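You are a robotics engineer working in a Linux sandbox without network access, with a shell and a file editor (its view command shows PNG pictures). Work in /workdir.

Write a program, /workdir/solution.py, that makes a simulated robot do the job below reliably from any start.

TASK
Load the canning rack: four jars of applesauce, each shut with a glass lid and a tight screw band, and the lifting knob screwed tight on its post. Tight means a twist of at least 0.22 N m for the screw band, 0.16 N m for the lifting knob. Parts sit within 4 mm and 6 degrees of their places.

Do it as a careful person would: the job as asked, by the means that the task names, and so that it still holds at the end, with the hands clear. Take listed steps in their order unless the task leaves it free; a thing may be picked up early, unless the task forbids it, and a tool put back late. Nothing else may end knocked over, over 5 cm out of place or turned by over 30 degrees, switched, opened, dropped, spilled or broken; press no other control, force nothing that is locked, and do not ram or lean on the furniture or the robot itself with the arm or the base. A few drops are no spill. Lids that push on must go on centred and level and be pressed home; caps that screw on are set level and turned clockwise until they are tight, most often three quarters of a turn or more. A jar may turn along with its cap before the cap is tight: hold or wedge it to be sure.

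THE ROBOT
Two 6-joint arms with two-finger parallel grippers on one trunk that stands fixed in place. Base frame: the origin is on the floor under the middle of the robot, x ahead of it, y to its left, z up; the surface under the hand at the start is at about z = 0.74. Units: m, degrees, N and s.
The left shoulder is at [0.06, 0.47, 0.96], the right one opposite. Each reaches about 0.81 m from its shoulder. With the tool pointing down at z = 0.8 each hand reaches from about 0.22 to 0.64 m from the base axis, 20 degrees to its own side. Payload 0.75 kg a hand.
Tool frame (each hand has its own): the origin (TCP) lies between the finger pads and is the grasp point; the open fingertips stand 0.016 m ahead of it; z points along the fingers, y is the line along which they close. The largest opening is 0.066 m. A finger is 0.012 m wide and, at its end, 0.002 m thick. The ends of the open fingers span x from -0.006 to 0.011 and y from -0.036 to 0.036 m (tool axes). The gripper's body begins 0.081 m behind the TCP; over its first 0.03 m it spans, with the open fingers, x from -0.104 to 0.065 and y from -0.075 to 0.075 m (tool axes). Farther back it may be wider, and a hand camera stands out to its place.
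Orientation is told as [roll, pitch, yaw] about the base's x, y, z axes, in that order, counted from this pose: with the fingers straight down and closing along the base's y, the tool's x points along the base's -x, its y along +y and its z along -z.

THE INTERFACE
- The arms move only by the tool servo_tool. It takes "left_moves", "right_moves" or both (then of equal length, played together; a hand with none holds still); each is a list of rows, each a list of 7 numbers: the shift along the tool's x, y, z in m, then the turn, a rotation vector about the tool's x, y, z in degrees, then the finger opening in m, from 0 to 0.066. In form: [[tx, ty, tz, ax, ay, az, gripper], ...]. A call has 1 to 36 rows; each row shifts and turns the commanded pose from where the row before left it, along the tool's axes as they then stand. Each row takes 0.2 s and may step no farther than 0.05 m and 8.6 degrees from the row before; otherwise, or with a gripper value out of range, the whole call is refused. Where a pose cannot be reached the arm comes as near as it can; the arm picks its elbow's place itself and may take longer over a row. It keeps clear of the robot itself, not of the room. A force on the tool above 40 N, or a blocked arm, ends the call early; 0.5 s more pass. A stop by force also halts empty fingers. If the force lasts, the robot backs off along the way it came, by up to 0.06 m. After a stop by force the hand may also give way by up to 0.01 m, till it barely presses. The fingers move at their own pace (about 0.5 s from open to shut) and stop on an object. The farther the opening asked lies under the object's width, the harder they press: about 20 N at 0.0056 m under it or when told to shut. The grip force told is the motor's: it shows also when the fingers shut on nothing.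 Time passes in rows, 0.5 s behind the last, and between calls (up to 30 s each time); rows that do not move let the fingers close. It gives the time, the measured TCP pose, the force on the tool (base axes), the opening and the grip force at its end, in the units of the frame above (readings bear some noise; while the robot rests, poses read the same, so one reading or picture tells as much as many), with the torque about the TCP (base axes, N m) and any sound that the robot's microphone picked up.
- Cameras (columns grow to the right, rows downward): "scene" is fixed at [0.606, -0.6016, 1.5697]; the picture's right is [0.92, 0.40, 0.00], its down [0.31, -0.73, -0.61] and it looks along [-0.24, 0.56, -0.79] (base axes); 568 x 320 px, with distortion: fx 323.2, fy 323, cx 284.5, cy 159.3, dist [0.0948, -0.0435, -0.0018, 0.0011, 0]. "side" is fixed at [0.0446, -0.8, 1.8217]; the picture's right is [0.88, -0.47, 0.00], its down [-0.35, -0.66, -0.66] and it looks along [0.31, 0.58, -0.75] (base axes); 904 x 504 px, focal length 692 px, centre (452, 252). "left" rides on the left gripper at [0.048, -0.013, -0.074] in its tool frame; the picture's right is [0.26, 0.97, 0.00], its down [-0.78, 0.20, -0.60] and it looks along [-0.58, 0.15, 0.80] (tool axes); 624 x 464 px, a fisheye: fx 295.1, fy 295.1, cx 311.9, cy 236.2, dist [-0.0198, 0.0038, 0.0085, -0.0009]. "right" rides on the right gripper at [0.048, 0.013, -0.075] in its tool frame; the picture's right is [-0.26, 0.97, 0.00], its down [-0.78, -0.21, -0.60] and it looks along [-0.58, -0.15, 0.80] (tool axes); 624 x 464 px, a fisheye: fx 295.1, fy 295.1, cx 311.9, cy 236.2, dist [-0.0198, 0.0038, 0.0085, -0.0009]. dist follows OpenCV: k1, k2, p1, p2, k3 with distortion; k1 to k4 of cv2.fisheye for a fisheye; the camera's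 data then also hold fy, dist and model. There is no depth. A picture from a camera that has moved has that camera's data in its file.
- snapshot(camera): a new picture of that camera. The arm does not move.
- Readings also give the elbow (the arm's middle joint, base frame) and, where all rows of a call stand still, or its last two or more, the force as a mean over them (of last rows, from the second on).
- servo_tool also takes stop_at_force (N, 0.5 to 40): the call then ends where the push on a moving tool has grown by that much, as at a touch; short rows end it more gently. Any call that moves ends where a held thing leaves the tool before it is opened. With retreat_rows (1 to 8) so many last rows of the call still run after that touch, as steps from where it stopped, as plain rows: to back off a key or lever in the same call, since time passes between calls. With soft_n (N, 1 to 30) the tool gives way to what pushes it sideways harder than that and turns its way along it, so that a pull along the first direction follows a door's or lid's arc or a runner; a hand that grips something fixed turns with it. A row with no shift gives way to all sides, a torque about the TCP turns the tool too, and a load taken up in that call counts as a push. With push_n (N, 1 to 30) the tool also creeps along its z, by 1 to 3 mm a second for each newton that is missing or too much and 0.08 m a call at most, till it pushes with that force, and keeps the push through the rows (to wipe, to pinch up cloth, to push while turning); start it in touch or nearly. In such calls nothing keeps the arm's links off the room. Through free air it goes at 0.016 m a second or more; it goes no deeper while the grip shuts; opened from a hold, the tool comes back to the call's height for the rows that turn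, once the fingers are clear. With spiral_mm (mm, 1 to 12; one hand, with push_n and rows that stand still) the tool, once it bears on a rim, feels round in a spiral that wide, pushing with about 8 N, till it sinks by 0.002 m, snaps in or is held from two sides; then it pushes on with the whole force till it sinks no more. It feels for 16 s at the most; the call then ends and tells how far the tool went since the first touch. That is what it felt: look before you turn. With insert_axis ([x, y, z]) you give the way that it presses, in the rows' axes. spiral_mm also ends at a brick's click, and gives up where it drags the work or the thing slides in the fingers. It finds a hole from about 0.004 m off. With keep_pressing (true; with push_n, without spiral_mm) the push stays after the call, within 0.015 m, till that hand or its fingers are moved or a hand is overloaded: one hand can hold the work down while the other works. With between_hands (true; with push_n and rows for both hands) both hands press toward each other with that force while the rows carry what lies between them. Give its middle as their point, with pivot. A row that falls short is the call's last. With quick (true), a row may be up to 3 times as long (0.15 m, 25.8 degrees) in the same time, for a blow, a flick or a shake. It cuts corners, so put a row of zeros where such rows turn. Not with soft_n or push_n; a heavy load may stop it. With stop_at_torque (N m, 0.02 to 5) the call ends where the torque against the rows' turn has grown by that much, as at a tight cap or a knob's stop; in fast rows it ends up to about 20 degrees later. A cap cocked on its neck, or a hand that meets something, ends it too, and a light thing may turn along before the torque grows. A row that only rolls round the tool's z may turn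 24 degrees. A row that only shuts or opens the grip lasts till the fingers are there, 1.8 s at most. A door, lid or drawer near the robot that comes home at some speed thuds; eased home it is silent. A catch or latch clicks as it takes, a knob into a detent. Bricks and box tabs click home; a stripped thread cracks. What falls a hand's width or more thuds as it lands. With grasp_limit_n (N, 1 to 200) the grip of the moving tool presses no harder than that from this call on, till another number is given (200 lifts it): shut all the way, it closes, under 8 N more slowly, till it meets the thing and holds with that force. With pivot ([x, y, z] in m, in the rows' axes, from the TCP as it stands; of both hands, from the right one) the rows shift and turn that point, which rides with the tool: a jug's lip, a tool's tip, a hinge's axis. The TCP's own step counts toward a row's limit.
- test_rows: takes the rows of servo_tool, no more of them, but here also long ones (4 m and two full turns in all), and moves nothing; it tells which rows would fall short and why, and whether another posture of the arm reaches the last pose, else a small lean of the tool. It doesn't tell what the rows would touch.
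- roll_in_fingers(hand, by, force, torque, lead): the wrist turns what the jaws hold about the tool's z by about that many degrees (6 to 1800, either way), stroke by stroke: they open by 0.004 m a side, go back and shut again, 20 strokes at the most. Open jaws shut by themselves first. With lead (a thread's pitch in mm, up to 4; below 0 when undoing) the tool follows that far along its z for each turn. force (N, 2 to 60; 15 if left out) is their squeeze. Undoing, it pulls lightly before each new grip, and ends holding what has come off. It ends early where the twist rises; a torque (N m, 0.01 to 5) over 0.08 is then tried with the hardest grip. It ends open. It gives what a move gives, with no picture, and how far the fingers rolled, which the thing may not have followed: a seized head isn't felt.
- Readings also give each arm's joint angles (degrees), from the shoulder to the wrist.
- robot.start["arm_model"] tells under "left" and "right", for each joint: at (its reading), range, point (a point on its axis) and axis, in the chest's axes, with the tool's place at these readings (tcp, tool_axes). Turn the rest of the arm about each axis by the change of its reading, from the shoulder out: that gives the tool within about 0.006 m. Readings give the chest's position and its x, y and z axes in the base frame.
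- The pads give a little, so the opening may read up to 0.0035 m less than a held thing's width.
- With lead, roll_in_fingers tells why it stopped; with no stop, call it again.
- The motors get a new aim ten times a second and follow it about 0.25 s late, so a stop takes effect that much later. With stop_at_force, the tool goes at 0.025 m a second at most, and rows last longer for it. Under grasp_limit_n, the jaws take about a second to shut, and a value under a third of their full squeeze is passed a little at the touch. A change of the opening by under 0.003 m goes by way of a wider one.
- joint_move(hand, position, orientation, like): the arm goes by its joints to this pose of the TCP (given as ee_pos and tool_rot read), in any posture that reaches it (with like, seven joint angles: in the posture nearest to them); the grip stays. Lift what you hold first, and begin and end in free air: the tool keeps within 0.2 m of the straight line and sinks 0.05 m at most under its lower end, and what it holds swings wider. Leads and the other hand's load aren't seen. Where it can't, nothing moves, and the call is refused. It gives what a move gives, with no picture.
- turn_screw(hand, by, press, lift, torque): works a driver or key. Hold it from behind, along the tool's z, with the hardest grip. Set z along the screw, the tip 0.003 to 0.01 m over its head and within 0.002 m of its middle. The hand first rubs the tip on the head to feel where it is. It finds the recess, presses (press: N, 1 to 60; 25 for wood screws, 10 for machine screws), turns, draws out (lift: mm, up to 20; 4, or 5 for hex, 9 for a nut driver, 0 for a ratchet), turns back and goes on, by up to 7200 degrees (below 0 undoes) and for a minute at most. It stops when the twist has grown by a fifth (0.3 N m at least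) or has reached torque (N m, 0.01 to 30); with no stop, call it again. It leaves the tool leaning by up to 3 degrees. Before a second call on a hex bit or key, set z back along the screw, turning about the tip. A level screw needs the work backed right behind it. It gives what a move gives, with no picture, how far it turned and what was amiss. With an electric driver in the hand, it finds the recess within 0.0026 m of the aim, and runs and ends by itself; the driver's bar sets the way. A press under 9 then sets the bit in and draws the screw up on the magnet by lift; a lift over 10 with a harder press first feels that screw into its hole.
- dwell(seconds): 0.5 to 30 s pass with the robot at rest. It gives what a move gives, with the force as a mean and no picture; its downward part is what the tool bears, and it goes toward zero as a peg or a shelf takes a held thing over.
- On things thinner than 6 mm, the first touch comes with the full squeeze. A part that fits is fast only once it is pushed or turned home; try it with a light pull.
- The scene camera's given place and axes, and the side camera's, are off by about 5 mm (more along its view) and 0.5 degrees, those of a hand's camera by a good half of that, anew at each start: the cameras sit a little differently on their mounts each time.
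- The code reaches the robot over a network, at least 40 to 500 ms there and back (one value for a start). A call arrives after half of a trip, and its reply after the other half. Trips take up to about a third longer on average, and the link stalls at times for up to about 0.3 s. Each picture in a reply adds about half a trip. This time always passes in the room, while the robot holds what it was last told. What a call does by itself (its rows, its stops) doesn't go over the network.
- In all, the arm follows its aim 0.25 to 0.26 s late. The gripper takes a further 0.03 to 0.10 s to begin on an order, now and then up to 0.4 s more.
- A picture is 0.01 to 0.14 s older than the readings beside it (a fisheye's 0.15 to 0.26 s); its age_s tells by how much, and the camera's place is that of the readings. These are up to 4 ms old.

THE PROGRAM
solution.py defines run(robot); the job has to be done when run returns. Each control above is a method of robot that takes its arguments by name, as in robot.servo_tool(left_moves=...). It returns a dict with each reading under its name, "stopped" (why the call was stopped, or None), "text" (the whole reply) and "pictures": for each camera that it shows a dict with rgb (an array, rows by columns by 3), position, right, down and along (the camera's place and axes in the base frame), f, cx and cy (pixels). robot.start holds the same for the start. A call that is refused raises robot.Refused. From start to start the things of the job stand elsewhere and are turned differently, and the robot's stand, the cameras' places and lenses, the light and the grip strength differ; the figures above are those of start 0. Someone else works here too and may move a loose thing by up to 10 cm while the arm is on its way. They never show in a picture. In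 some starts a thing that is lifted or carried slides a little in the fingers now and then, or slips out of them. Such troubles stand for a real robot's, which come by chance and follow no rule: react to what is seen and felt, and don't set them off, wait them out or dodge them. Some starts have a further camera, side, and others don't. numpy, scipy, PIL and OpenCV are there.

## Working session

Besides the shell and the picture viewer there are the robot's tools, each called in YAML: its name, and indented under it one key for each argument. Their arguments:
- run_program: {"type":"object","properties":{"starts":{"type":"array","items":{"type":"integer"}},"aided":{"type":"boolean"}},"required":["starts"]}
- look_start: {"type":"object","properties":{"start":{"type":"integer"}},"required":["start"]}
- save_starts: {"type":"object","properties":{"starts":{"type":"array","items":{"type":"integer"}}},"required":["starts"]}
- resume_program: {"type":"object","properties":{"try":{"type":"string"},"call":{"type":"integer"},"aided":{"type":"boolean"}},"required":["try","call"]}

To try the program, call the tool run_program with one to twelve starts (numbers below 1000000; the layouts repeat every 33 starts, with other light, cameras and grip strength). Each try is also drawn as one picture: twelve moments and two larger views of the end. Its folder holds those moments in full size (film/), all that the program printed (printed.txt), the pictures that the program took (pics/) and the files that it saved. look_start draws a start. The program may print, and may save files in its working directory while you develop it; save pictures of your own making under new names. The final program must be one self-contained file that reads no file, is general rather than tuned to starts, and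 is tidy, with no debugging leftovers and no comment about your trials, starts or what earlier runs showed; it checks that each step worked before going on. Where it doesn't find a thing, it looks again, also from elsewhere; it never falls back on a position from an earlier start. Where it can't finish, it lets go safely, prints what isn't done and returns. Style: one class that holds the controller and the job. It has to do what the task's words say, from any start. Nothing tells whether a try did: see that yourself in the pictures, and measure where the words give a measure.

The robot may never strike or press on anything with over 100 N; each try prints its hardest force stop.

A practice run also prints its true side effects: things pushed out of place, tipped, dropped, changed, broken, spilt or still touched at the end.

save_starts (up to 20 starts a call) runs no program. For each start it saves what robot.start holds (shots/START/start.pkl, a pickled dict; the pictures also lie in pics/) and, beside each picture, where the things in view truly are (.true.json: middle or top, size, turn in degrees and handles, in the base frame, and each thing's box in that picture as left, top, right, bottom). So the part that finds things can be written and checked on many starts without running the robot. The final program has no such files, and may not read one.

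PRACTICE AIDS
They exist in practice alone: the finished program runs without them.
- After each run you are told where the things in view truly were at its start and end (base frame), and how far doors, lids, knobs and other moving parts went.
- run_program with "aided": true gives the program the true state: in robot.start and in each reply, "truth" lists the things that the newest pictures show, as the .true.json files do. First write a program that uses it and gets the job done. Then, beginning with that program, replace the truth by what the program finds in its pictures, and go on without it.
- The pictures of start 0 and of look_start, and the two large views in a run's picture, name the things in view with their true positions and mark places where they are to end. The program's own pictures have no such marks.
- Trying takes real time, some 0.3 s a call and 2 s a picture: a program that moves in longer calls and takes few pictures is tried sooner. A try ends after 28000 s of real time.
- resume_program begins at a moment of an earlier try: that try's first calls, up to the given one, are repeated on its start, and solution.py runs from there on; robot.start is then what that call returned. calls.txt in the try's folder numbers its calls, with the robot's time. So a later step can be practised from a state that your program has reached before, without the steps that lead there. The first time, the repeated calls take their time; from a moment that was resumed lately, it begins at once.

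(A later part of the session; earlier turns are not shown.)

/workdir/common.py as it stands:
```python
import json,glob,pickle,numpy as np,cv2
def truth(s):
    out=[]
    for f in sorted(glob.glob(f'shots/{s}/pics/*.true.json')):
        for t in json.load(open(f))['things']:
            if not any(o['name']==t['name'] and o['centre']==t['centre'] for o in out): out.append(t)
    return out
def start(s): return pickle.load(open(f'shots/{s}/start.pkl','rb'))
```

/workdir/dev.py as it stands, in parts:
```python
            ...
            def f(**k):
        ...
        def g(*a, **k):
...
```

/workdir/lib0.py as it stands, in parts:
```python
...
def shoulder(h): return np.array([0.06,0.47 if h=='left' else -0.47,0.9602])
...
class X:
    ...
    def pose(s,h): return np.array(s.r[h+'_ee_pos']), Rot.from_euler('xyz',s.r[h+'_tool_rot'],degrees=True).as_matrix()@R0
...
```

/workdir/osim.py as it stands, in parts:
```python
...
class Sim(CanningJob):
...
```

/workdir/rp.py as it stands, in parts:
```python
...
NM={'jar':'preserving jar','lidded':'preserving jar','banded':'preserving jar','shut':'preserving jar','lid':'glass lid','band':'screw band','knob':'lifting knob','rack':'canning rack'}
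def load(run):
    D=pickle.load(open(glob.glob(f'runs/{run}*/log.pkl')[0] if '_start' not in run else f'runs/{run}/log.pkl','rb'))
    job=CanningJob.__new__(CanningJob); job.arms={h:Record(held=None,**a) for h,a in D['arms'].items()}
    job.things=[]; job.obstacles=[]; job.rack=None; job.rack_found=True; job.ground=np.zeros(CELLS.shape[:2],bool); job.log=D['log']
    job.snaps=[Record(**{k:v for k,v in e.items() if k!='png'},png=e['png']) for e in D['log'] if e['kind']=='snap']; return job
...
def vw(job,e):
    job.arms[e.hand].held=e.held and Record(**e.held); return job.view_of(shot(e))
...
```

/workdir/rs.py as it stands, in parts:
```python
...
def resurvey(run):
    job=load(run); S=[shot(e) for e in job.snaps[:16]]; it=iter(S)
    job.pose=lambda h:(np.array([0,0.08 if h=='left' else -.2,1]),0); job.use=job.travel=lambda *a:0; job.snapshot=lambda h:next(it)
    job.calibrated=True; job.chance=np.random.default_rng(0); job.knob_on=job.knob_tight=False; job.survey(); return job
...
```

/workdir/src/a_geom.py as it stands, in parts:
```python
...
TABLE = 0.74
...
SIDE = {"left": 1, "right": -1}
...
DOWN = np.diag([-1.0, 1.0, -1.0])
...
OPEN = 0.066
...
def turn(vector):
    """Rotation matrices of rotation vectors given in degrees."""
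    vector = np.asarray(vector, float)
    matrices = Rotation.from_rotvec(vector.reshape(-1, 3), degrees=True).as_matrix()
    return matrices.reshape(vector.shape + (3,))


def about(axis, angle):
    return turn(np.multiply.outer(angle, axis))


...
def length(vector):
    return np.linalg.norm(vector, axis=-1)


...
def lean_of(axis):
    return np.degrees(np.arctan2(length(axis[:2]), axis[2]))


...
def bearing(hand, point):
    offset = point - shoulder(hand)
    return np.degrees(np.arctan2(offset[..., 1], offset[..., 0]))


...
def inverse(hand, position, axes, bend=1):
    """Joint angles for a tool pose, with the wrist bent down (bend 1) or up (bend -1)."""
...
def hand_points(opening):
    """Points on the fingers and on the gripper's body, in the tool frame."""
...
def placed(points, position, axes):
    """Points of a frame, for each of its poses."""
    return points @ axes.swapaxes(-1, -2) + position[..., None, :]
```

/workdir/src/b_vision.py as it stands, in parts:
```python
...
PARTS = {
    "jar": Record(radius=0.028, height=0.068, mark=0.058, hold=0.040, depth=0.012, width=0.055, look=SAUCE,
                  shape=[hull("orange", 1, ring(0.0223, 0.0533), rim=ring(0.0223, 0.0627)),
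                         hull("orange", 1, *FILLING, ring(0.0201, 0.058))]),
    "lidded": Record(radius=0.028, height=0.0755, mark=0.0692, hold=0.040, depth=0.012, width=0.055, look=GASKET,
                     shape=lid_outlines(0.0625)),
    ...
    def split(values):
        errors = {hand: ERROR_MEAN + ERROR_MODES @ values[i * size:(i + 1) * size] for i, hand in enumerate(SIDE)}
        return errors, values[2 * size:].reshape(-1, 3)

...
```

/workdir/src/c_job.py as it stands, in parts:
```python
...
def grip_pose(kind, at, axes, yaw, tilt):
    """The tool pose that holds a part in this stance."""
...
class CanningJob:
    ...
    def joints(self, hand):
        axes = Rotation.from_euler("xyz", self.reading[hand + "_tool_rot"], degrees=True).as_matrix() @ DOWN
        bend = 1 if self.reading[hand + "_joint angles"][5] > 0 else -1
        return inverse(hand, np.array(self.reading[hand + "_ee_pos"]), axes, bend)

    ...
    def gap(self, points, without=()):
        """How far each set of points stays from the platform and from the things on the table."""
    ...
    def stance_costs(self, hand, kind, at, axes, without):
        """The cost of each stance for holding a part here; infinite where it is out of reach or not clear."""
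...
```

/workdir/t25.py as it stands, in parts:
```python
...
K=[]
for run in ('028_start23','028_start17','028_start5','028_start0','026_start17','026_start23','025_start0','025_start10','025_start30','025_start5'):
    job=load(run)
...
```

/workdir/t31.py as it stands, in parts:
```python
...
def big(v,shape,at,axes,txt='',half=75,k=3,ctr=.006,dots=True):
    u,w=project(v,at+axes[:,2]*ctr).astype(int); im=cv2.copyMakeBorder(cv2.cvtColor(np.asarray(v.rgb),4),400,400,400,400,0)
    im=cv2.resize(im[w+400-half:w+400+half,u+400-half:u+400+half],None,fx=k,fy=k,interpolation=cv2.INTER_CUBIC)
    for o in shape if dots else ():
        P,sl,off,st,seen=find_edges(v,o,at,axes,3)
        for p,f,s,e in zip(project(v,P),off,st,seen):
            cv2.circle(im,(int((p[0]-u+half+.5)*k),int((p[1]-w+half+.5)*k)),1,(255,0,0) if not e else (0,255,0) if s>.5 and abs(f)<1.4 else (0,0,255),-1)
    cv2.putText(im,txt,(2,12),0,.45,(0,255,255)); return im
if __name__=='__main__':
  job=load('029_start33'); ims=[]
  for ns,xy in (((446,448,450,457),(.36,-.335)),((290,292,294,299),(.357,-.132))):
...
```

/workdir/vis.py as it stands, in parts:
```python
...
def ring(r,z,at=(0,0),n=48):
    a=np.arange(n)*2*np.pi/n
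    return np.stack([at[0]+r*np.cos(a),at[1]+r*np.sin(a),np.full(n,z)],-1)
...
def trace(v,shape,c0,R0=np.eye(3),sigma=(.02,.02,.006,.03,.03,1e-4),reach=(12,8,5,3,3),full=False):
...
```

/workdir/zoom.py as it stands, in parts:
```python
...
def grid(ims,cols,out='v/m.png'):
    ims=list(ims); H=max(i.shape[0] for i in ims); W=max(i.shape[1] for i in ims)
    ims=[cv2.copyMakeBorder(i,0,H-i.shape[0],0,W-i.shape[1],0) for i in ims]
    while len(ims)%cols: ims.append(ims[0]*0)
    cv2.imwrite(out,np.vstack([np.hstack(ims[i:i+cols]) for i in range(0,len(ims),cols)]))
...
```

View /workdir/v/m.png

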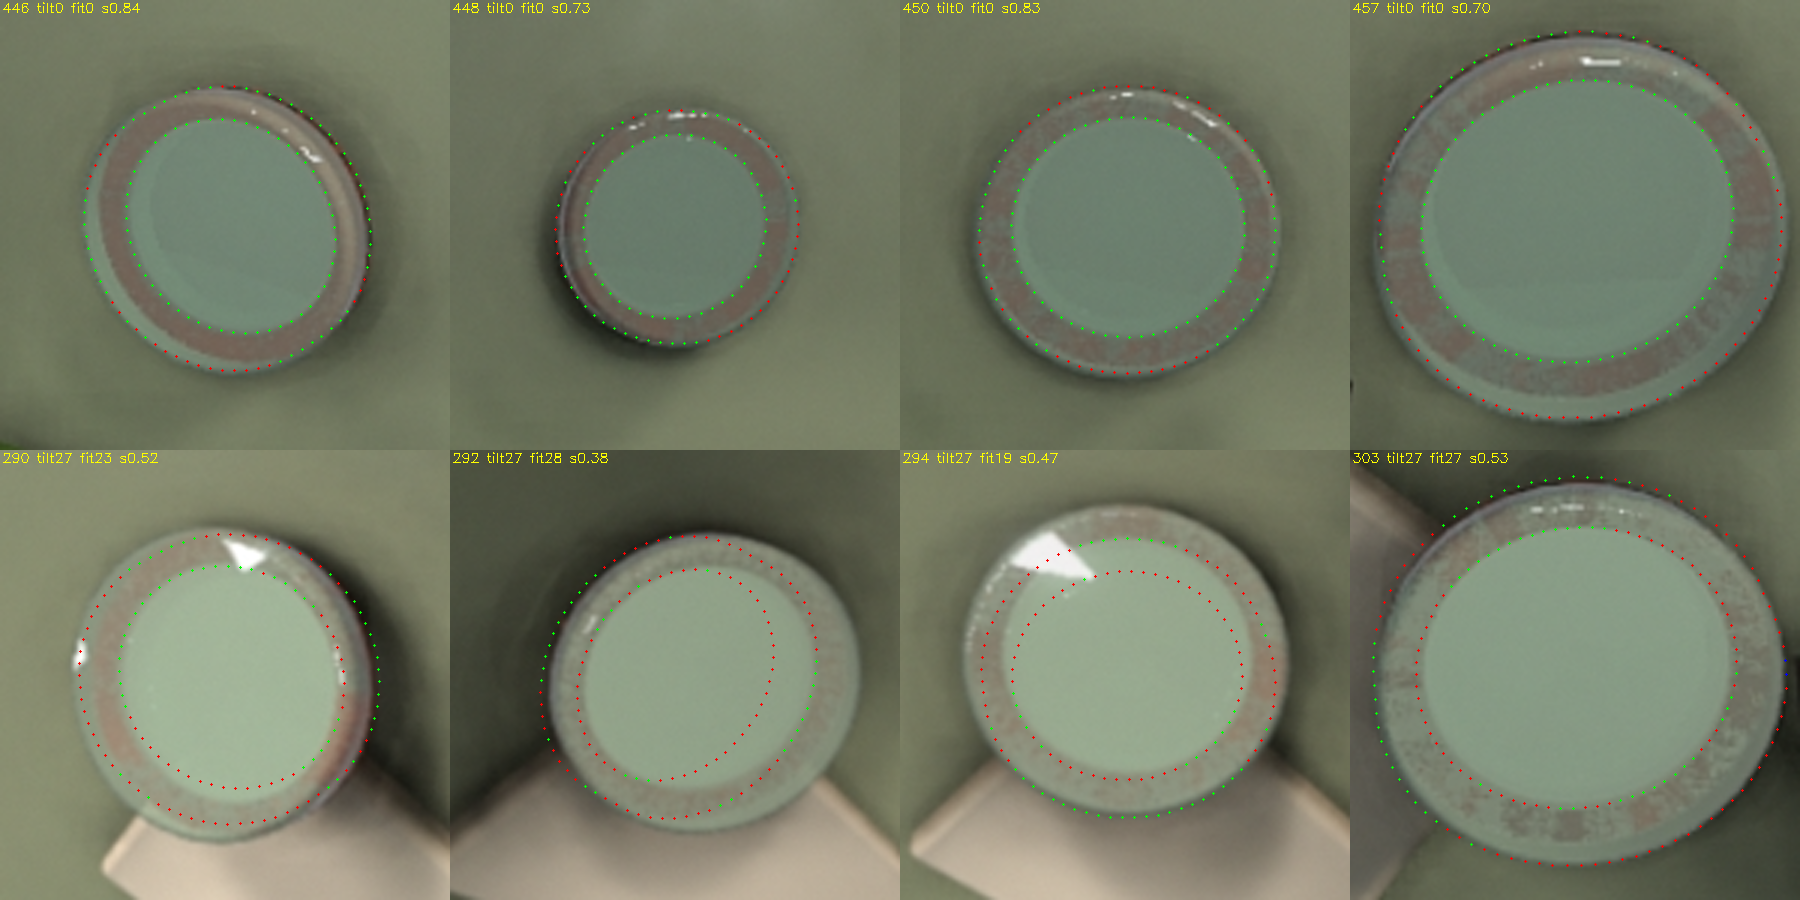

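```bash
cd /workdir && cat > t32.py <<'E'
from rp import *
from t31 import big
def trace_lid2(views, lid):
    part = PARTS["lid"]
    gasket, mark = part.shape[0], lid.at + part.mark * lid.axes[:, 2]
    frames = turn([(x, y, 0) for x, y in product(range(-36, 37, 2), repeat=2)])
    misses, marks, fits_ = 0, [], []
    for view in views:
        fits = [trace([view], [gasket], mark - part.mark * axes[:, 2], axes, 0.01, 20, pivot=part.mark, reaches=(16, 10, 6, 4, 3, 3))
                for axes in (np.eye(3), *turn(ring(25, 0, count=4)))]
        fit = max(fits, key=lambda fit: fit.score); fits_.append(fit)
        rays = (placed(gasket.points[::4], fit.at, fit.axes) - view.eye) @ frames
        cut = rays / -rays[..., 2:]
        squares = (cut[..., :2] ** 2).sum(-1, keepdims=True)
        terms = np.linalg.pinv(cut) @ squares
        middle = np.append(terms[:, :2, 0] / 2, -np.ones((len(frames), 1)), 1)
        radii = length(cut - middle[:, None])
        misses = misses + (fit.score>.6) * radii.var(1) / radii.mean(1) ** 2
        marks.append(view.eye + (frames @ middle[..., None])[..., 0] * 0.01894 / radii.mean(1)[:, None])
    best = np.argmin(misses)
    axes = frames[best]; M=np.array(marks)[:, best]
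    return Record(at=M.mean(0) - part.mark * axes[:, 2], axes=axes, M=M, miss=np.sqrt(misses[best]), flat=np.sqrt(misses[len(frames)//2]), fits=fits_)
if __name__=='__main__':
  ims=[]
  for run in ('029_start33','029_start73'):
    job=load(run)
    for l in open(f'runs/{run}/ev.txt'):
        if ' gauged' in l:
            n=int(l[:4]); S=[e for e in job.snaps if e.n<=n][-3:]; xy=np.array([float(x) for x in l[l.index('[')+1:l.index(']')].split()])
            V=[vw(job,e) for e in S]; th=[x for x in S[-1].things if x[0]=='lid' and length(x[1][:2]-xy[:2])<.02][0]
            t=min([t for t in S[-1].truth if 'glass' in t['name']],key=lambda t:length(np.array(t['centre'][:2])-xy[:2]))
            t0=time.time(); f=trace_lid2(V,Record(at=th[1],axes=th[2]))
            print(run,n,'tilt',t['tilt'],'fit %.1f'%lean_of(f.axes[:,2]),'miss %.4f flat %.4f'%(f.miss,f.flat),[round(x.score,2) for x in f.fits],'err',((f.at+f.axes[:,2]*.0065-t['centre'])*1000).round(1),((f.M-f.M.mean(0))*1000).round(1).tolist(),t['centre'],'%.1fs'%(time.time()-t0))
            ims+=[big(v,PARTS['lid'].shape[:1],x.at,x.axes,'%d'%n,k=1.5) for v,x in zip(V,f.fits)]
  grid(ims,9)
E
python t32.py
```

```text
029_start33 68 tilt 0 fit 0.0 miss 0.0053 flat 0.0053 [np.float64(1.0), np.float64(1.0), np.float64(1.0)] err [-2.  -1.1  0.5] [[0.3, -0.1, -0.1], [-0.2, 0.1, 0.2], [-0.1, 0.0, -0.1]] [0.531, -0.169, 0.754] 0.1s
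029_start33 285 tilt 0 fit 0.0 miss 0.0049 flat 0.0049 [np.float64(1.0), np.float64(0.97), np.float64(0.99)] err [-2.4 -1.5  1. ] [[-0.0, -0.5, -0.5], [0.2, 0.3, 0.1], [-0.2, 0.2, 0.4]] [0.36, -0.336, 0.746] 0.1s
029_start33 294 tilt 27 fit 49.5 miss 0.0064 flat 0.1732 [np.float64(0.89), np.float64(0.68), np.float64(0.79)] err [-50.6  57.5 103.7] [[72.2, 42.9, -6.0], [-61.0, -36.8, -7.2], [-11.3, -6.1, 13.2]] [0.356, -0.13, 0.754] 0.1s
029_start33 450 tilt 0 fit 0.0 miss 0.0036 flat 0.0036 [np.float64(1.0), np.float64(1.0), np.float64(1.0)] err [-2.4 -1.5  1.1] [[0.1, -0.4, -0.3], [0.2, 0.4, -0.0], [-0.3, 0.0, 0.3]] [0.36, -0.336, 0.746] 0.1s
029_start73 73 tilt 0 fit 0.0 miss 0.0034 flat 0.0034 [np.float64(1.0), np.float64(1.0), np.float64(1.0)] err [-0.8 -0.8  0.3] [[0.6, -0.7, 0.2], [-0.4, 0.8, -0.2], [-0.2, -0.0, 0.0]] [0.371, -0.284, 0.746] 0.1s
029_start73 80 tilt 0 fit 0.0 miss 0.0054 flat 0.0054 [np.float64(1.0), np.float64(1.0), np.float64(1.0)] err [ 0.2 -0.5 -0.1] [[0.2, -0.7, 0.0], [-0.0, 0.6, -0.4], [-0.1, 0.1, 0.4]] [0.604, -0.23, 0.754] 0.1s
```

View /workdir/v/m.png

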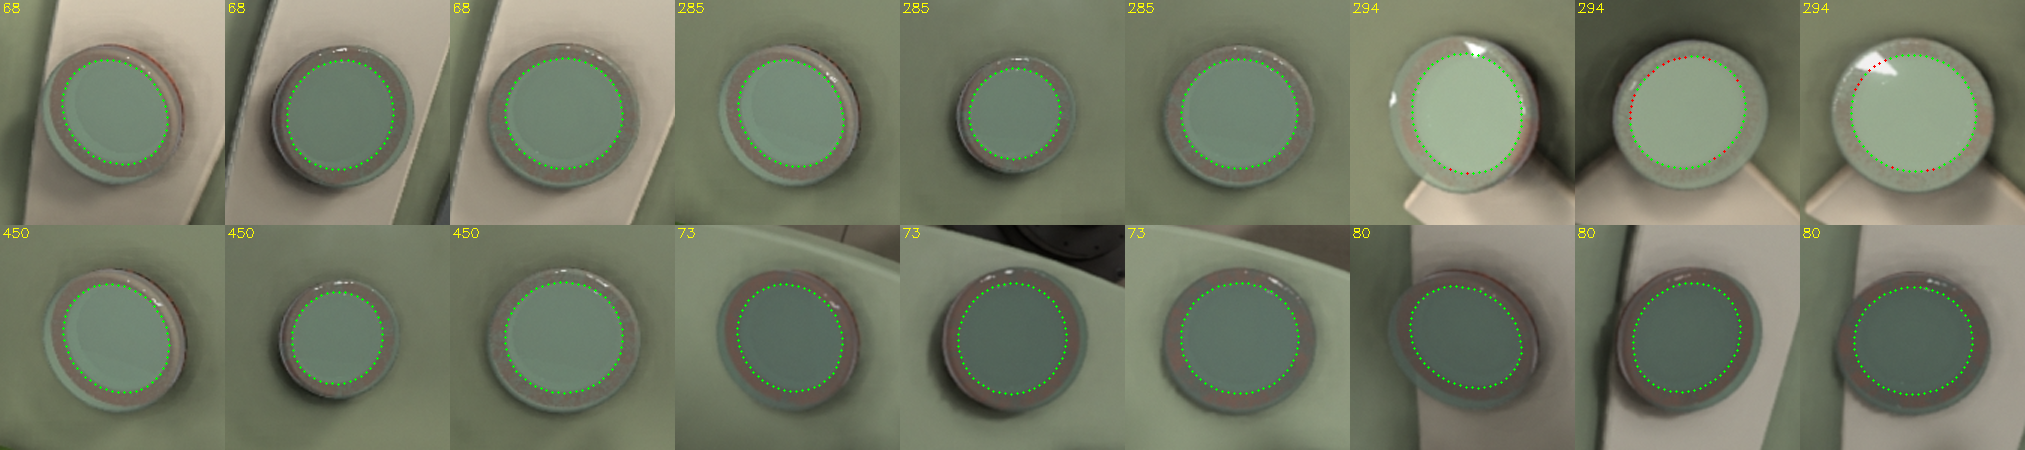

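```bash
cd /workdir && sed -i 's/    best = np.argmin(misses)/    best = np.argmin(misses + 0.04 * (length(np.array(marks) - mark) ** 2).sum(0))/' t32.py && python t32.py | cut -c1-260; python osim.py
```

```text
029_start33 68 tilt 0 fit 0.0 miss 0.0053 flat 0.0053 [np.float64(1.0), np.float64(1.0), np.float64(1.0)] err [-2.  -1.1  0.5] [[0.3, -0.1, -0.1], [-0.2, 0.1, 0.2], [-0.1, 0.0, -0.1]] [0.531, -0.169, 0.754] 0.1s
029_start33 285 tilt 0 fit 0.0 miss 0.0049 flat 0.0049 [np.float64(1.0), np.float64(0.97), np.float64(0.99)] err [-2.4 -1.5  1. ] [[-0.0, -0.5, -0.5], [0.2, 0.3, 0.1], [-0.2, 0.2, 0.4]] [0.36, -0.336, 0.746] 0.1s
029_start33 294 tilt 27 fit 25.6 miss 0.0069 flat 0.1732 [np.float64(0.89), np.float64(0.68), np.float64(0.79)] err [-1.6  0.   4.1] [[0.3, -0.8, 0.1], [-0.4, 0.5, -0.1], [0.1, 0.3, -0.0]] [0.356, -0.13, 0.754] 0.1s
029_start33 450 tilt 0 fit 0.0 miss 0.0036 flat 0.0036 [np.float64(1.0), np.float64(1.0), np.float64(1.0)] err [-2.4 -1.5  1.1] [[0.1, -0.4, -0.3], [0.2, 0.4, -0.0], [-0.3, 0.0, 0.3]] [0.36, -0.336, 0.746] 0.1s
029_start73 73 tilt 0 fit 0.0 miss 0.0034 flat 0.0034 [np.float64(1.0), np.float64(1.0), np.float64(1.0)] err [-0.8 -0.8  0.3] [[0.6, -0.7, 0.2], [-0.4, 0.8, -0.2], [-0.2, -0.0, 0.0]] [0.371, -0.284, 0.746] 0.2s
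029_start73 80 tilt 0 fit 0.0 miss 0.0054 flat 0.0054 [np.float64(1.0), np.float64(1.0), np.float64(1.0)] err [ 0.2 -0.5 -0.1] [[0.2, -0.7, 0.0], [-0.0, 0.6, -0.4], [-0.1, 0.1, 0.4]] [0.604, -0.23, 0.754] 0.1s
0 23 leaf0.091 1s shut>RL40 shut>RR40 DRAG0.13 knob>TR0 h 7
1 22 leaf0.042 2s knob>TL0 DRAG0.11 h 9
2 22 leaf0.103 2s DRAG0.09 h 9
3 22 leaf0.070 2s DRAG0.04 h 7
4 23 leaf0.041 3s shut>RR40 jar>TL40 knob>TR0 DRAG0.09 h 9
5 22 leaf0.060 2s DRAG0.02 h 12
6 23 leaf0.062 1s knob>TL0 DRAG0.09 h 9
7 24 leaf0.077 1s shut>RR50 jar>TL40 shut>TR0 DRAG0.16 knob>TR40 h 7
8 22 leaf0.102 1s bandR5!2 DRAG0.04 h 12
9 22 leaf0.028 1s knob>TL0 DRAG0.09 h 9
10 18 leaf0.079 0s jar>TL40 shut>RL50 FAIL survey h 7
11 22 leaf0.079 1s DRAG0.05 h 8
12 23 leaf0.085 2s shut>RR40 DRAG0.08 knob>TR0 h 7
13 22 leaf0.077 2s DRAG0.03 h 9
14 23 leaf0.075 1s shut>RR40 DRAG0.08 knob>TL15 h 7
15 23 leaf0.031 1s lidR45 bandR40 knob>TL0 DRAG0.04 h 9
16 22 leaf0.078 1s DRAG0.07 h 9
17 23 leaf0.082 2s DRAG0.05 knob>TL0 h 8
18 22 leaf0.048 0s DRAG0.04 h 9
19 22 leaf0.071 1s DRAG0.04 h 9
20 22 leaf0.071 1s DRAG0.03 h 7
21 22 leaf0.101 1s shut>RR40 shut>RL40 lidR45 DRAG0.13 h 8
22 22 leaf0.076 1s DRAG0.05 h 9
23 22 leaf0.088 1s shut>RL40 DRAG0.08 h 9
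24 23 leaf0.066 1s DRAG0.04 knob>TL0 h 9
25 22 leaf0.051 1s DRAG0.10 h 8
26 23 leaf0.079 1s shut>RR40 DRAG0.11 knob>TR0 h 7
27 21 leaf0.087 0s  h 9
28 22 leaf0.085 1s DRAG0.07 h 12
29 23 leaf0.100 1s bandR0!5 DRAG0.08 knob>TL0 h 9
30 18 leaf0.044 1s FAIL survey h 7
31 22 leaf0.073 1s DRAG0.05 h 9
32 18 leaf0.081 0s shut>RL45 shut>RR50 FAIL survey h 8
```

```bash
cd /workdir && cat > t33.py <<'E'
from rp import *
from common import truth
import os
ims=[]
for n in range(33):
    T=truth(n); s=''
    for t in T:
        if t['name'] in NM.values() and 'rack' not in t['name']:
            d=min(length((np.array(t['centre'])-shoulder(h))[:2]) for h in SIDE)
            if d>.66: s+=' %s(%.3f,%.3f) d%.3f t%d'%(t['name'].split()[-1],*t['centre'][:2],d,t['tilt'])
    if s: print(n,s)
for n in (10,30,32,15,8,29):
    f=f'shots/{n}/pics/000_scene.png'; im=cv2.imread(f); im=cv2.resize(im,None,fx=1.6,fy=1.6,interpolation=cv2.INTER_CUBIC); cv2.putText(im,str(n),(5,20),0,.7,(0,0,255)); ims.append(im)
grid(ims,2)
E
python t33.py
```

```text
1  jar(0.681,0.195) d0.679 t0
2  band(0.698,-0.291) d0.663 t0
3  lid(0.705,-0.237) d0.686 t0
4  jar(0.654,0.092) d0.704 t0 band(0.739,-0.426) d0.680 t0 band(0.723,-0.312) d0.682 t0
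7  jar(0.706,0.206) d0.698 t0 lid(0.713,-0.238) d0.693 t23
9  lid(0.729,-0.297) d0.691 t0
10  lid(0.625,-0.067) d0.694 t0
12  band(0.733,-0.346) d0.684 t0
14  band(0.700,-0.248) d0.677 t0
15  lid(0.659,-0.084) d0.713 t22 lid(0.704,-0.170) d0.710 t0 band(0.729,-0.274) d0.697 t0
20  band(0.716,-0.246) d0.693 t0
21  lid(0.755,-0.298) d0.716 t0
22  band(0.724,-0.328) d0.679 t0
24  band(0.727,-0.322) d0.683 t0
25  lid(0.731,-0.310) d0.690 t0 lid(0.645,-0.163) d0.661 t0
30  band(0.721,-0.243) d0.699 t0
32  jar(0.661,0.173) d0.670 t0 lid(0.670,-0.158) d0.685 t0 band(0.761,-0.296) d0.722 t0
```

View /workdir/v/m.png

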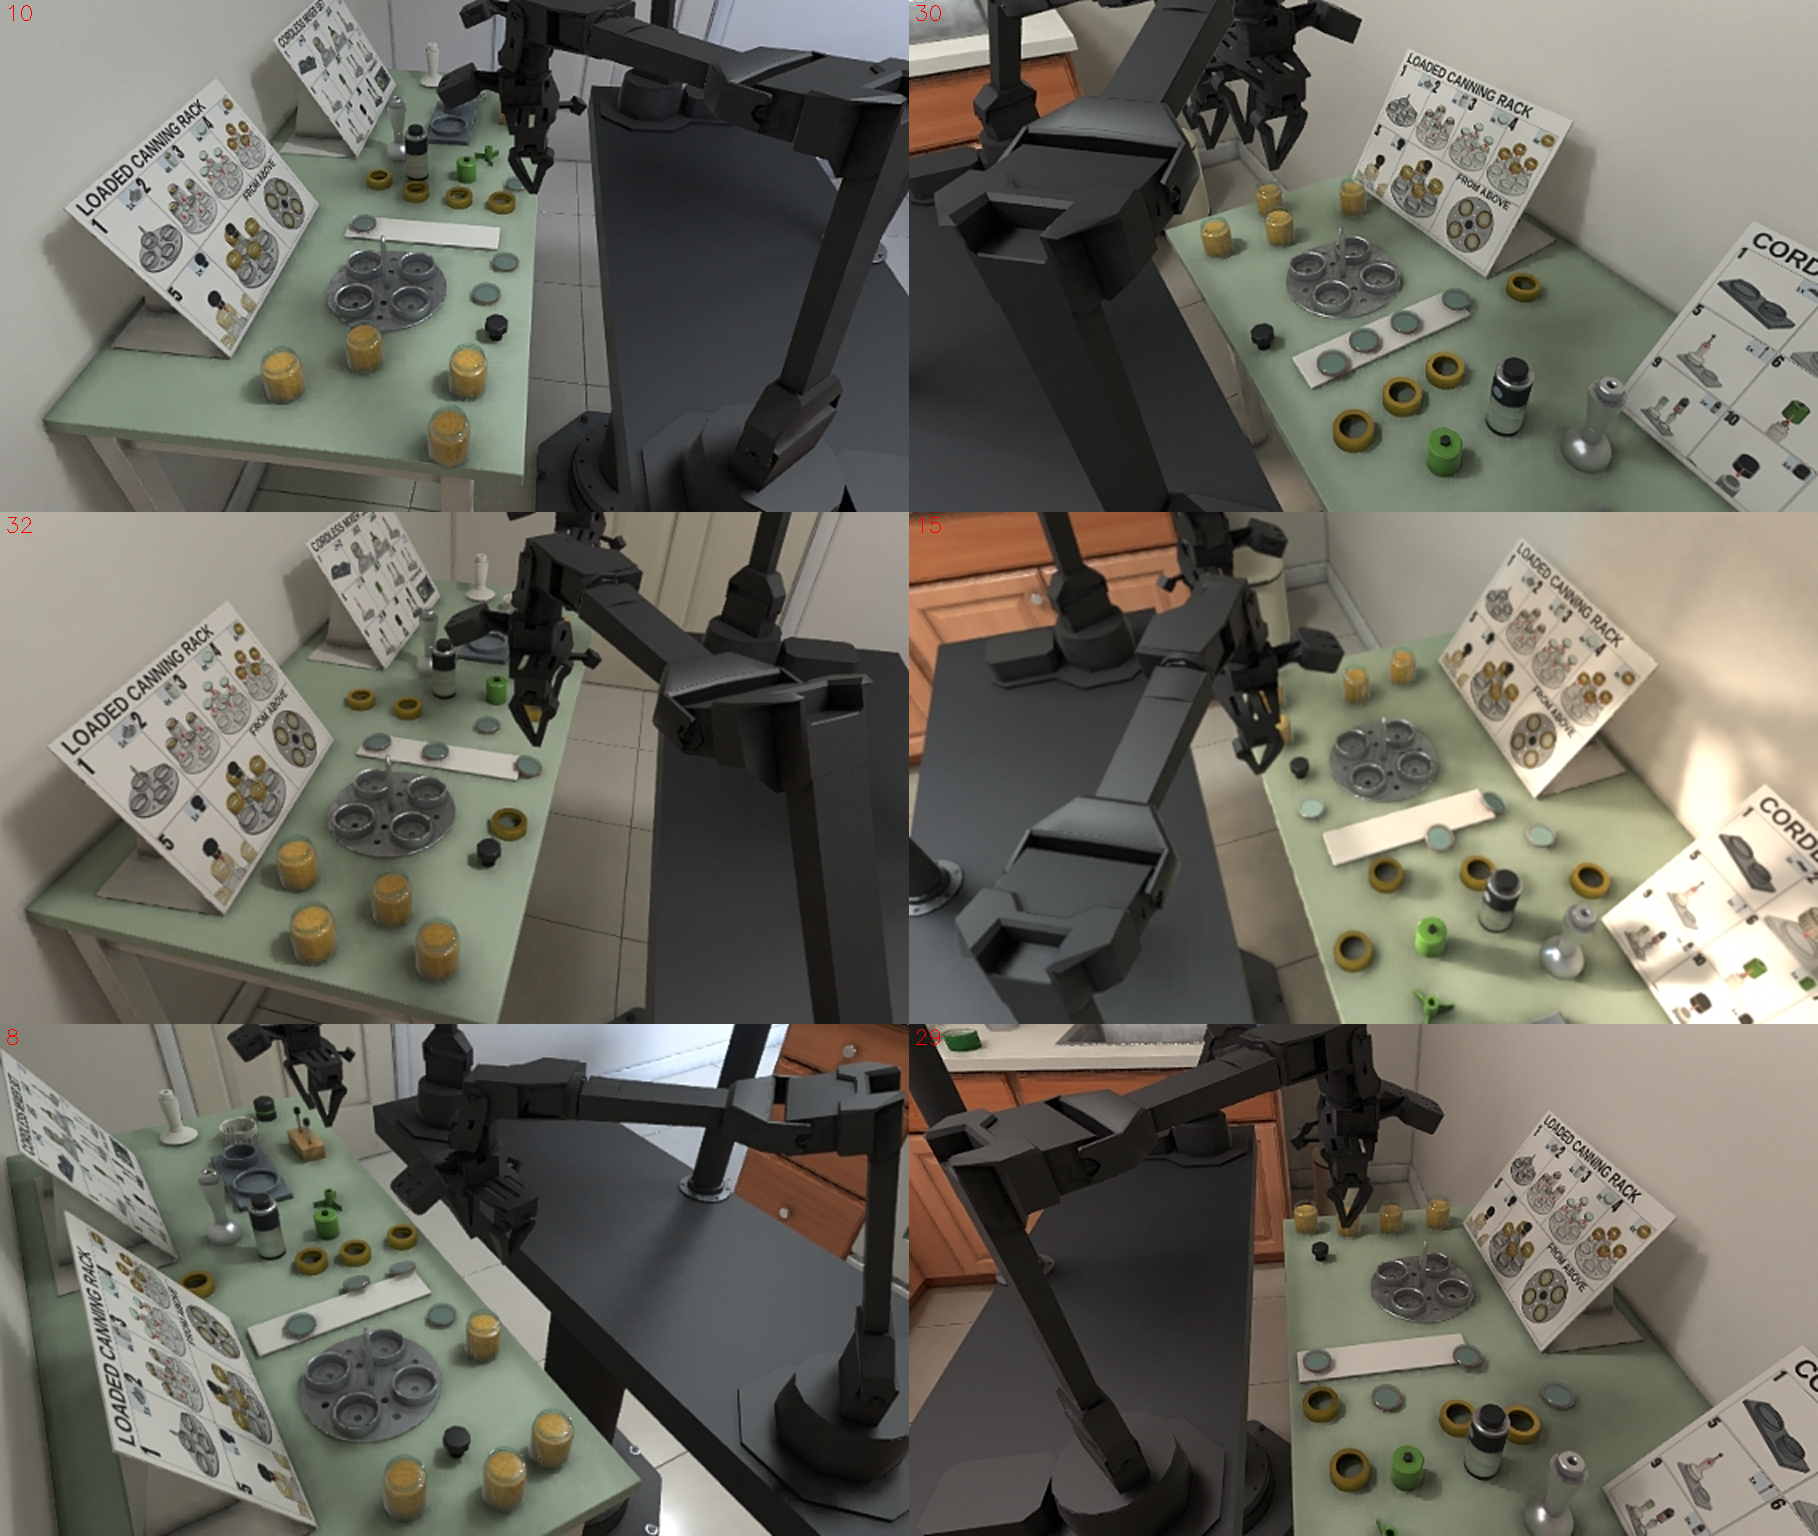

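```bash
cd /workdir && cat > t34.py <<'E'
from osim import *
np.set_printoptions(precision=3,suppress=True,linewidth=200)
for n in (10,30,32,8,29,15):
    T=truth(n)
    print(n,[(t['name'],t['centre'],t['size']) for t in T if t['name'] in('motor unit',) or 'wand' in t['name'] or 'blend' in t['name']])
print(sorted({(t['name'],tuple(t['size'])) for t in truth(30)}))
rng=np.random.default_rng(0)
for n,xy in ((10,(.636,-.239)),(30,(.721,-.243)),(32,(.761,-.296))):
    s=Sim(n); b=min(s.things,key=lambda t:length(t.at[:2]-xy)); s.things=[b]
    m=[t for t in truth(n) if t['name']=='motor unit'][0]; s.obstacles[1]=(*m['centre'][:2],.024,.86)
    for name,leanmax,elbow,up in(('base',0,26,0),('elbow15',0,15,0),('up8',0,26,.008),('up8 e18',0,18,.008),('lean15',15,26,.004),('lean25',25,26,.004),('lean15 e18',15,18,.004)):
        N=20000; yaw=rng.uniform(-180,180,N); tilt=rng.uniform(-60,60,N); lean=rng.uniform(-leanmax,leanmax,N)
        p,a=grip_pose('band',b.at+Z*up,np.eye(3),bearing('right',b.at)+yaw,abs(tilt))
        a=about(Z,bearing('right',b.at)+yaw)@about(X,lean)@about(-Y,tilt)@DOWN
        q=inverse('right',p,a); ok=((q>[-120,-30,elbow,-80,10,-165])&(q<[120,85,140,80,120,165])).all(-1)
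        P=placed(hand_points(OPEN),p[ok],a[ok]); g=np.minimum(s.gap(P,[b]),P[:,:,2].min(1)-TABLE+.02); g=np.minimum(g,P[:,hand_points(OPEN)[:,2]<-.03,2].min(1)-TABLE)
        if not ok.any(): print(n,name,'none'); continue
        i=g.argmax(); print(n,name,'gap%.1f'%(g[i]*1000),'yaw%d tilt%d lean%d'%(yaw[ok][i],tilt[ok][i],lean[ok][i]),q[ok][i].round(0))
E
python t34.py
```

```text
10 []
30 []
32 []
8 [('motor unit', [0.508, -0.33, 0.8], [0.048, 0.048, 0.12])]
29 []
15 []
[('canning rack', (0.208, 0.208, 0.117)), ('gear head', (0.044, 0.044, 0.052)), ('glass lid', (0.048, 0.048, 0.013)), ('lid board', (0.07, 0.3, 0.008)), ('lifting knob', (0.036, 0.036, 0.034)), ('preserving jar', (0.056, 0.056, 0.068)), ('screw band', (0.057, 0.057, 0.021))]Traceback (most recent call last):
  File "/workdir/t34.py", line 10, in <module>
    m=[t for t in truth(n) if t['name']=='motor unit'][0]; s.obstacles[1]=(*m['centre'][:2],.024,.86)
      ~~~~~~~~~~~~~~~~~~~~~~~~~~~~~~~~~~~~~~~~~~~~~~~~^^^
IndexError: list index out of range
```

```bash
cd /workdir && cat > t35.py <<'E'
from rp import *
from common import truth
for n in range(33):
    T=truth(n); g=lambda nm:([t for t in T if t['name']==nm]+[None])[0]
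    r=g('canning rack'); m=g('motor unit'); h=g('gear head')
    if m: print(n,'rack',r['centre'][:2],r['yaw'],'motor-rack',np.subtract(m['centre'],r['centre'])[:2],h and np.subtract(m['centre'],h['centre'])[:2])
for run in('025_start10','025_start30'):
    job=load(run); D={}
    for e in job.snaps:
        for t in e.truth:
            if t['name'] not in NM.values(): D[t['name']]=(t['centre'],t['size'])
    print(run,D)
E
python t35.py; cat rs.py
```

```text
3 rack [0.484, 0.056] -97.0 motor-rack [ 0.024 -0.386] [0.11  0.005]
5 rack [0.475, 0.066] -89.0 motor-rack [ 0.033 -0.396] [0.11  0.005]
8 rack [0.479, 0.051] -86.0 motor-rack [ 0.029 -0.381] [0.11  0.005]
9 rack [0.508, 0.006] -89.0 motor-rack [ 0.05  -0.386] [0.11  0.005]
11 rack [0.501, 0.059] -77.0 motor-rack [ 0.007 -0.389] [0.11  0.005]
12 rack [0.516, 0.031] -85.0 motor-rack [ 0.042 -0.411] [0.11  0.005]
13 rack [0.451, -0.038] -90.0 motor-rack [ 0.057 -0.392] None
14 rack [0.54, 0.05] -95.0 motor-rack [ 0.018 -0.38 ] [0.11  0.005]
16 rack [0.488, 0.01] -86.0 motor-rack [ 0.02 -0.39] [0.11  0.005]
17 rack [0.495, -0.049] -89.0 motor-rack [ 0.013 -0.381] [0.11  0.005]
23 rack [0.514, 0.023] -106.0 motor-rack [ 0.044 -0.403] [0.11  0.005]
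24 rack [0.467, -0.043] -90.0 motor-rack [ 0.041 -0.387] [0.11  0.005]
27 rack [0.498, 0.116] -91.0 motor-rack [ 0.01  -0.396] [0.11  0.005]
28 rack [0.49, 0.013] -86.0 motor-rack [ 0.018 -0.393] None
025_start10 {'motor unit': ([0.558, -0.28, 0.8], [0.048, 0.048, 0.12]), 'gear head': ([0.448, -0.285, 0.766], [0.044, 0.044, 0.052]), 'blending foot': ([0.618, -0.37, 0.81], [0.06, 0.058, 0.141]), 'mashing paddle': ([0.406, -0.368, 0.757], [0.052, 0.06, 0.034]), 'lid board': ([0.508, -0.067, 0.744], [0.07, 0.3, 0.008]), 'drive rod': ([0.373, -0.575, 0.787], [0.014, 0.014, 0.085])}
025_start30 {'gear head': ([0.398, -0.435, 0.766], [0.044, 0.044, 0.052]), 'mashing paddle': ([0.356, -0.518, 0.757], [0.052, 0.06, 0.034]), 'motor unit': ([0.508, -0.43, 0.8], [0.048, 0.048, 0.12]), 'lid board': ([0.454, -0.21, 0.744], [0.07, 0.3, 0.008])}
# replay the first survey offline: python rs.py 025
from rp import *
from common import truth
from multiprocessing import Pool
def resurvey(run):
    job=load(run); S=[shot(e) for e in job.snaps[:16]]; it=iter(S)
    job.pose=lambda h:(np.array([0,0.08 if h=='left' else -.2,1]),0); job.use=job.travel=lambda *a:0; job.snapshot=lambda h:next(it)
    job.calibrated=True; job.chance=np.random.default_rng(0); job.knob_on=job.knob_tight=False; job.survey(); return job
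def one(run):
    job=resurvey(run); n=int(run.split('start')[1])%33; T=truth(n); s=run[9:]+' '; E=[]
    for t in T:
        k={b:a for a,b in NM.items() if a in LOOSE}.get(t['name'])
        if k:
            d=[length((x.at+x.axes[:,2]*PARTS[k].height/2-t['centre'])[:2]) for x in job.things if x.kind==k]; E.append(min(d+[1])*1000)
        if t['name']==NM['rack']: s+='rack %s '%((job.rack.at-t['centre'])[:2]*1000).round(1)
    s+='n%d err %s sight %s obs %d'%(len(job.things),np.sort(E)[[6,-3,-2,-1]].round(1),sorted(t.sightings for t in job.things)[:4],len(job.obstacles))
    g=job.ground; im=np.dstack([g*60,g*110,g*60]).astype(np.uint8); P=lambda x,y:(int((y+.6)/CELL),int((x-.15)/CELL))
    for x,y,r_,t in sorted(job.obstacles,key=lambda o:o[3]): cv2.circle(im,P(x,y),int(r_/CELL),(0,int(max(0,255-(t-.74)*1500)),255),-1)
    for t in job.things: cv2.circle(im,P(*t.at[:2]),int(PARTS[t.kind].radius/CELL),dict(jar=(0,160,255),lid=(255,255,0),band=(255,0,255)).get(t.kind,(255,255,255)),1)
    for t in T:
        if t['name'] in('motor unit','gear head'): cv2.circle(im,P(*t['centre'][:2]),10,(255,0,0),1)
    cv2.circle(im,P(*job.rack.at[:2]),41,(255,255,255),1); im=im[::-1,::-1].copy(); cv2.putText(im,run,(3,290),0,.5,(255,255,255))
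    return s,im
if __name__=='__main__':
    runs=[d[5:] for r in sys.argv[1:] for d in sorted(glob.glob(f'runs/{r}*'))]
    O=Pool(2).map(one,runs,1); print('\n'.join(o[0] for o in O)); grid([o[1] for o in O],3)
```

```bash
cd /workdir && cat > t34.py <<'E'
from rs import *
rng=np.random.default_rng(0)
for run,xy in (('025_start10',(.636,-.239)),('025_start30',(.721,-.243))):
    s=resurvey(run); b=min(s.things,key=lambda t:length(t.at[:2]-xy)); s.things=[b]
    print(run,b.at,s.stance_costs('right','band',b.at,np.eye(3),[b]).min(1).round(1))
    for true in (0,1):
      if true: s.obstacles=[(.558,-.28,.024,.86),(.618,-.37,.02,.881)] if '10' in run else [(.508,-.43,.024,.86)]
      for name,leanmax,elbow,up in(('base',0,26,0),('elbow15',0,15,0),('up6',0,26,.006),('up6 e18',0,18,.006),('lean15',15,26,.004),('lean25',25,26,.004)):
        N=20000; yaw=rng.uniform(-180,180,N); tilt=rng.uniform(-60,60,N); lean=rng.uniform(-leanmax,leanmax,N)
        p,a=grip_pose('band',b.at+Z*up,np.eye(3),bearing('right',b.at)+yaw,abs(tilt))
        a=about(Z,bearing('right',b.at)+yaw)@about(X,lean)@about(-Y,tilt)@DOWN
        q=inverse('right',p,a); ok=((q>[-120,-30,elbow,-80,10,-165])&(q<[120,85,140,80,120,165])).all(-1)
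        if not ok.any(): print(name,'none'); continue
        P=placed(hand_points(OPEN),p[ok],a[ok]); g=np.minimum(s.gap(P,[b]),P[:,:,2].min(1)-TABLE+.02); g=np.minimum(g,P[:,hand_points(OPEN)[:,2]<-.03,2].min(1)-TABLE)
        i=g.argmax(); print(' true' if true else ' seen',name,'gap%.1f'%(g[i]*1000),'yaw%d tilt%d lean%d'%(yaw[ok][i],tilt[ok][i],lean[ok][i]),q[ok][i].round(0))
E
python t34.py; python rs.py 025_start10 025_start30 025_start0
```

```text
025_start10 [ 0.637  -0.2394  0.74  ] [inf inf inf inf inf inf inf inf inf inf inf]
 seen base gap-5.8 yaw-29 tilt11 lean0 [24. 77. 27. -6. 67. 33.]
 seen elbow15 gap-3.7 yaw-31 tilt9 lean0 [23. 80. 20. -5. 72. 34.]
 seen up6 gap-6.0 yaw42 tilt14 lean0 [ 19.  76.  28.  11.  66. -49.]
 seen up6 e18 gap-3.0 yaw44 tilt10 lean0 [ 20.  80.  19.   8.  73. -48.]
 seen lean15 gap-5.1 yaw44 tilt10 lean-3 [ 20.  77.  26.   6.  67. -48.]
 seen lean25 gap-0.2 yaw77 tilt-27 lean-22 [ 32.  78.  31. -38.  67. -48.]
 true base gap-0.3 yaw-29 tilt12 lean0 [24. 76. 29. -7. 65. 34.]
 true elbow15 gap2.6 yaw-31 tilt9 lean0 [23. 80. 20. -5. 72. 34.]
 true up6 gap0.0 yaw-29 tilt11 lean0 [24. 76. 28. -7. 66. 33.]
 true up6 e18 gap1.6 yaw-33 tilt9 lean0 [23. 80. 19. -5. 73. 36.]
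 true lean15 gap0.9 yaw54 tilt1 lean-10 [ 24.  77.  26.  -6.  67. -51.]
 true lean25 gap2.8 yaw-14 tilt17 lean-22 [ 30.  78.  27. -30.  68.  29.]
025_start30 [ 0.7208 -0.2446  0.74  ] [inf inf inf inf inf inf inf inf 5.8 5.3 5.6]
 seen base gap17.0 yaw39 tilt51 lean0 [  9.  84.  27.  55.  46. -81.]
 seen elbow15 gap17.2 yaw40 tilt50 lean0 [  9.  85.  25.  54.  47. -80.]
 seen up6 gap17.3 yaw41 tilt54 lean0 [  8.  84.  27.  61.  48. -87.]
 seen up6 e18 gap17.5 yaw41 tilt53 lean0 [  8.  85.  25.  58.  48. -84.]
 seen lean15 gap19.8 yaw43 tilt39 lean-10 [ 12.  81.  26.  35.  44. -73.]
 seen lean25 gap20.7 yaw47 tilt50 lean-10 [  9.  83.  27.  55.  46. -95.]
 true base gap25.9 yaw172 tilt-36 lean0 [  20.   78.   32.  -10.   35. -165.]
 true elbow15 gap25.9 yaw156 tilt-36 lean0 [  23.   82.   23.  -24.   44. -139.]
 true up6 gap31.9 yaw-163 tilt-36 lean0 [ 16.  79.  28.  19.  40. 149.]
 true up6 e18 gap31.9 yaw156 tilt-36 lean0 [  23.   81.   24.  -24.   45. -139.]
 true lean15 gap29.2 yaw160 tilt-35 lean-1 [  22.   80.   27.  -19.   41. -146.]
 true lean25 gap29.3 yaw-171 tilt-34 lean0 [ 17.  79.  29.  10.  39. 164.]
10 rack [0.3 0.2] n13 err [1.1 1.6 1.8 7. ] sight [2, 3, 3, 4] obs 374
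30 rack [-0.3 -0.8] n13 err [1.  1.4 1.6 6.4] sight [3, 3, 4, 4] obs 404
0 rack [-1.4 -1. ] n13 err [1.8 2.6 2.8 3.1] sight [1, 3, 3, 4] obs 337
```

View /workdir/v/m.png

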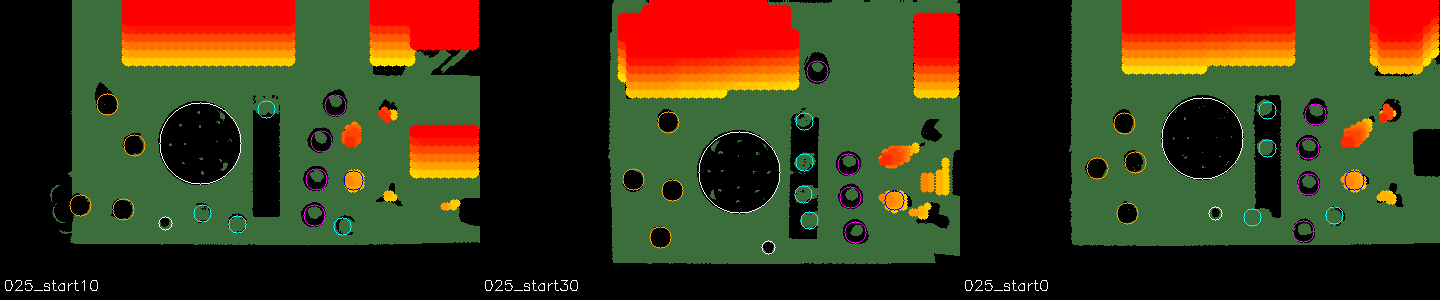

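```bash
cd /workdir && cat > t36.py <<'E'
from rp import *
R=[]
for run in ('028_start0','028_start17','028_start5','029_start33','029_start73','026_start17'):
    job=load(run); prev={}
    for e in job.log:
        if e['kind']=='snap': continue
        job.reading=e['r']
        for h in SIDE:
            rows=e['args'].get(h+'_moves')
            q=job.joints(h)
            if rows is not None:
                F=np.array(e['r'][h+'_contact_force']); R.append((q[2],length(F[:2]),abs(F[2])))
                if e['r']['stopped'] and 'force' in e['r']['stopped']:
                    k=int(e['r']['stopped'].split('row ')[1].split()[0]); A=np.array(rows)
                    print(run,e['n'],h,'row',k,'of',len(rows),'from',prev[h].round(0),'to',q.round(0),'p',job.pose(h)[0].round(3),'F',F); print('   steps mm',(length(A[:,:3])*1000).round(0)[max(0,k-6):k+2],'deg',length(A[:,3:6]).round(1)[max(0,k-6):k+2])
            prev[h]=q
R=np.array(R)
for a,b in((10,24),(24,28),(28,33),(33,40),(40,55),(55,80),(80,140)):
    m=(R[:,0]>=a)&(R[:,0]<b)
    if m.any(): print(a,b,m.sum(),np.percentile(R[m,1],[50,90,100]).round(1),np.percentile(R[m,2],[50,90,100]).round(1))
E
python t36.py
```

```text
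028_start0 166 left row 10 of 14 from [-30.  63.  38. -28.  54.  47.] to [-30.  70.  30.  -8.  53.  10.] p [0.63  0.116 0.832] F [-11.5   5.6  -1.9]
   steps mm [10. 29.  7.  6. 10. 15. 22.  0.] deg [4.3 4.9 4.2 3.8 3.8 3.4 3.  0. ]
029_start33 209 left row 19 of 25 from [-32.  56.  54. -29.  37.  41.] to [-35.  69.  37.  25.  42. -35.] p [0.65  0.122 0.826] F [-12.2   7.3  -0.8]
   steps mm [ 5.  5.  5.  6.  8. 10. 13. 17.] deg [3.6 3.4 3.2 2.9 2.5 2.1 1.8 1.7]
029_start33 440 right row 6 of 10 from [ 19.  32. 118.  19.  25. -21.] to [ 19.  32. 118.  19.  25. -20.] p [ 0.362 -0.338  0.762] F [-1.2 -0.1  9.3]
   steps mm [2. 2. 3. 2. 1. 1. 0. 0.] deg [1.5 0.4 0.5 0.4 0.2 0.1 0.  0. ]
029_start33 459 right row 6 of 10 from [ 19.  33. 117.  17.  28. -10.] to [ 19.  33. 117.  17.  28.  -9.] p [ 0.361 -0.339  0.762] F [-0.7  0.1  8. ]
   steps mm [3. 2. 4. 2. 1. 1. 0. 0.] deg [1.3 0.3 0.6 0.4 0.2 0.1 0.  0. ]
10 24 12 [ 8.4  9.9 13.6] [1.7 2.4 2.7]
24 28 16 [ 7.4 10.7 11.1] [1.4 2.2 2.7]
28 33 44 [ 7.9 12.1 13.3] [1.  2.7 4.8]
33 40 96 [ 6.  10.4 14.2] [1.3 3.2 4. ]
40 55 487 [ 4.5  8.8 12.5] [ 1.1  3.2 10.7]
55 80 350 [3.2 6.  8.9] [ 0.9  2.9 10.5]
80 140 291 [ 1.7  4.2 14.2] [ 1.   4.1 26.5]
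```

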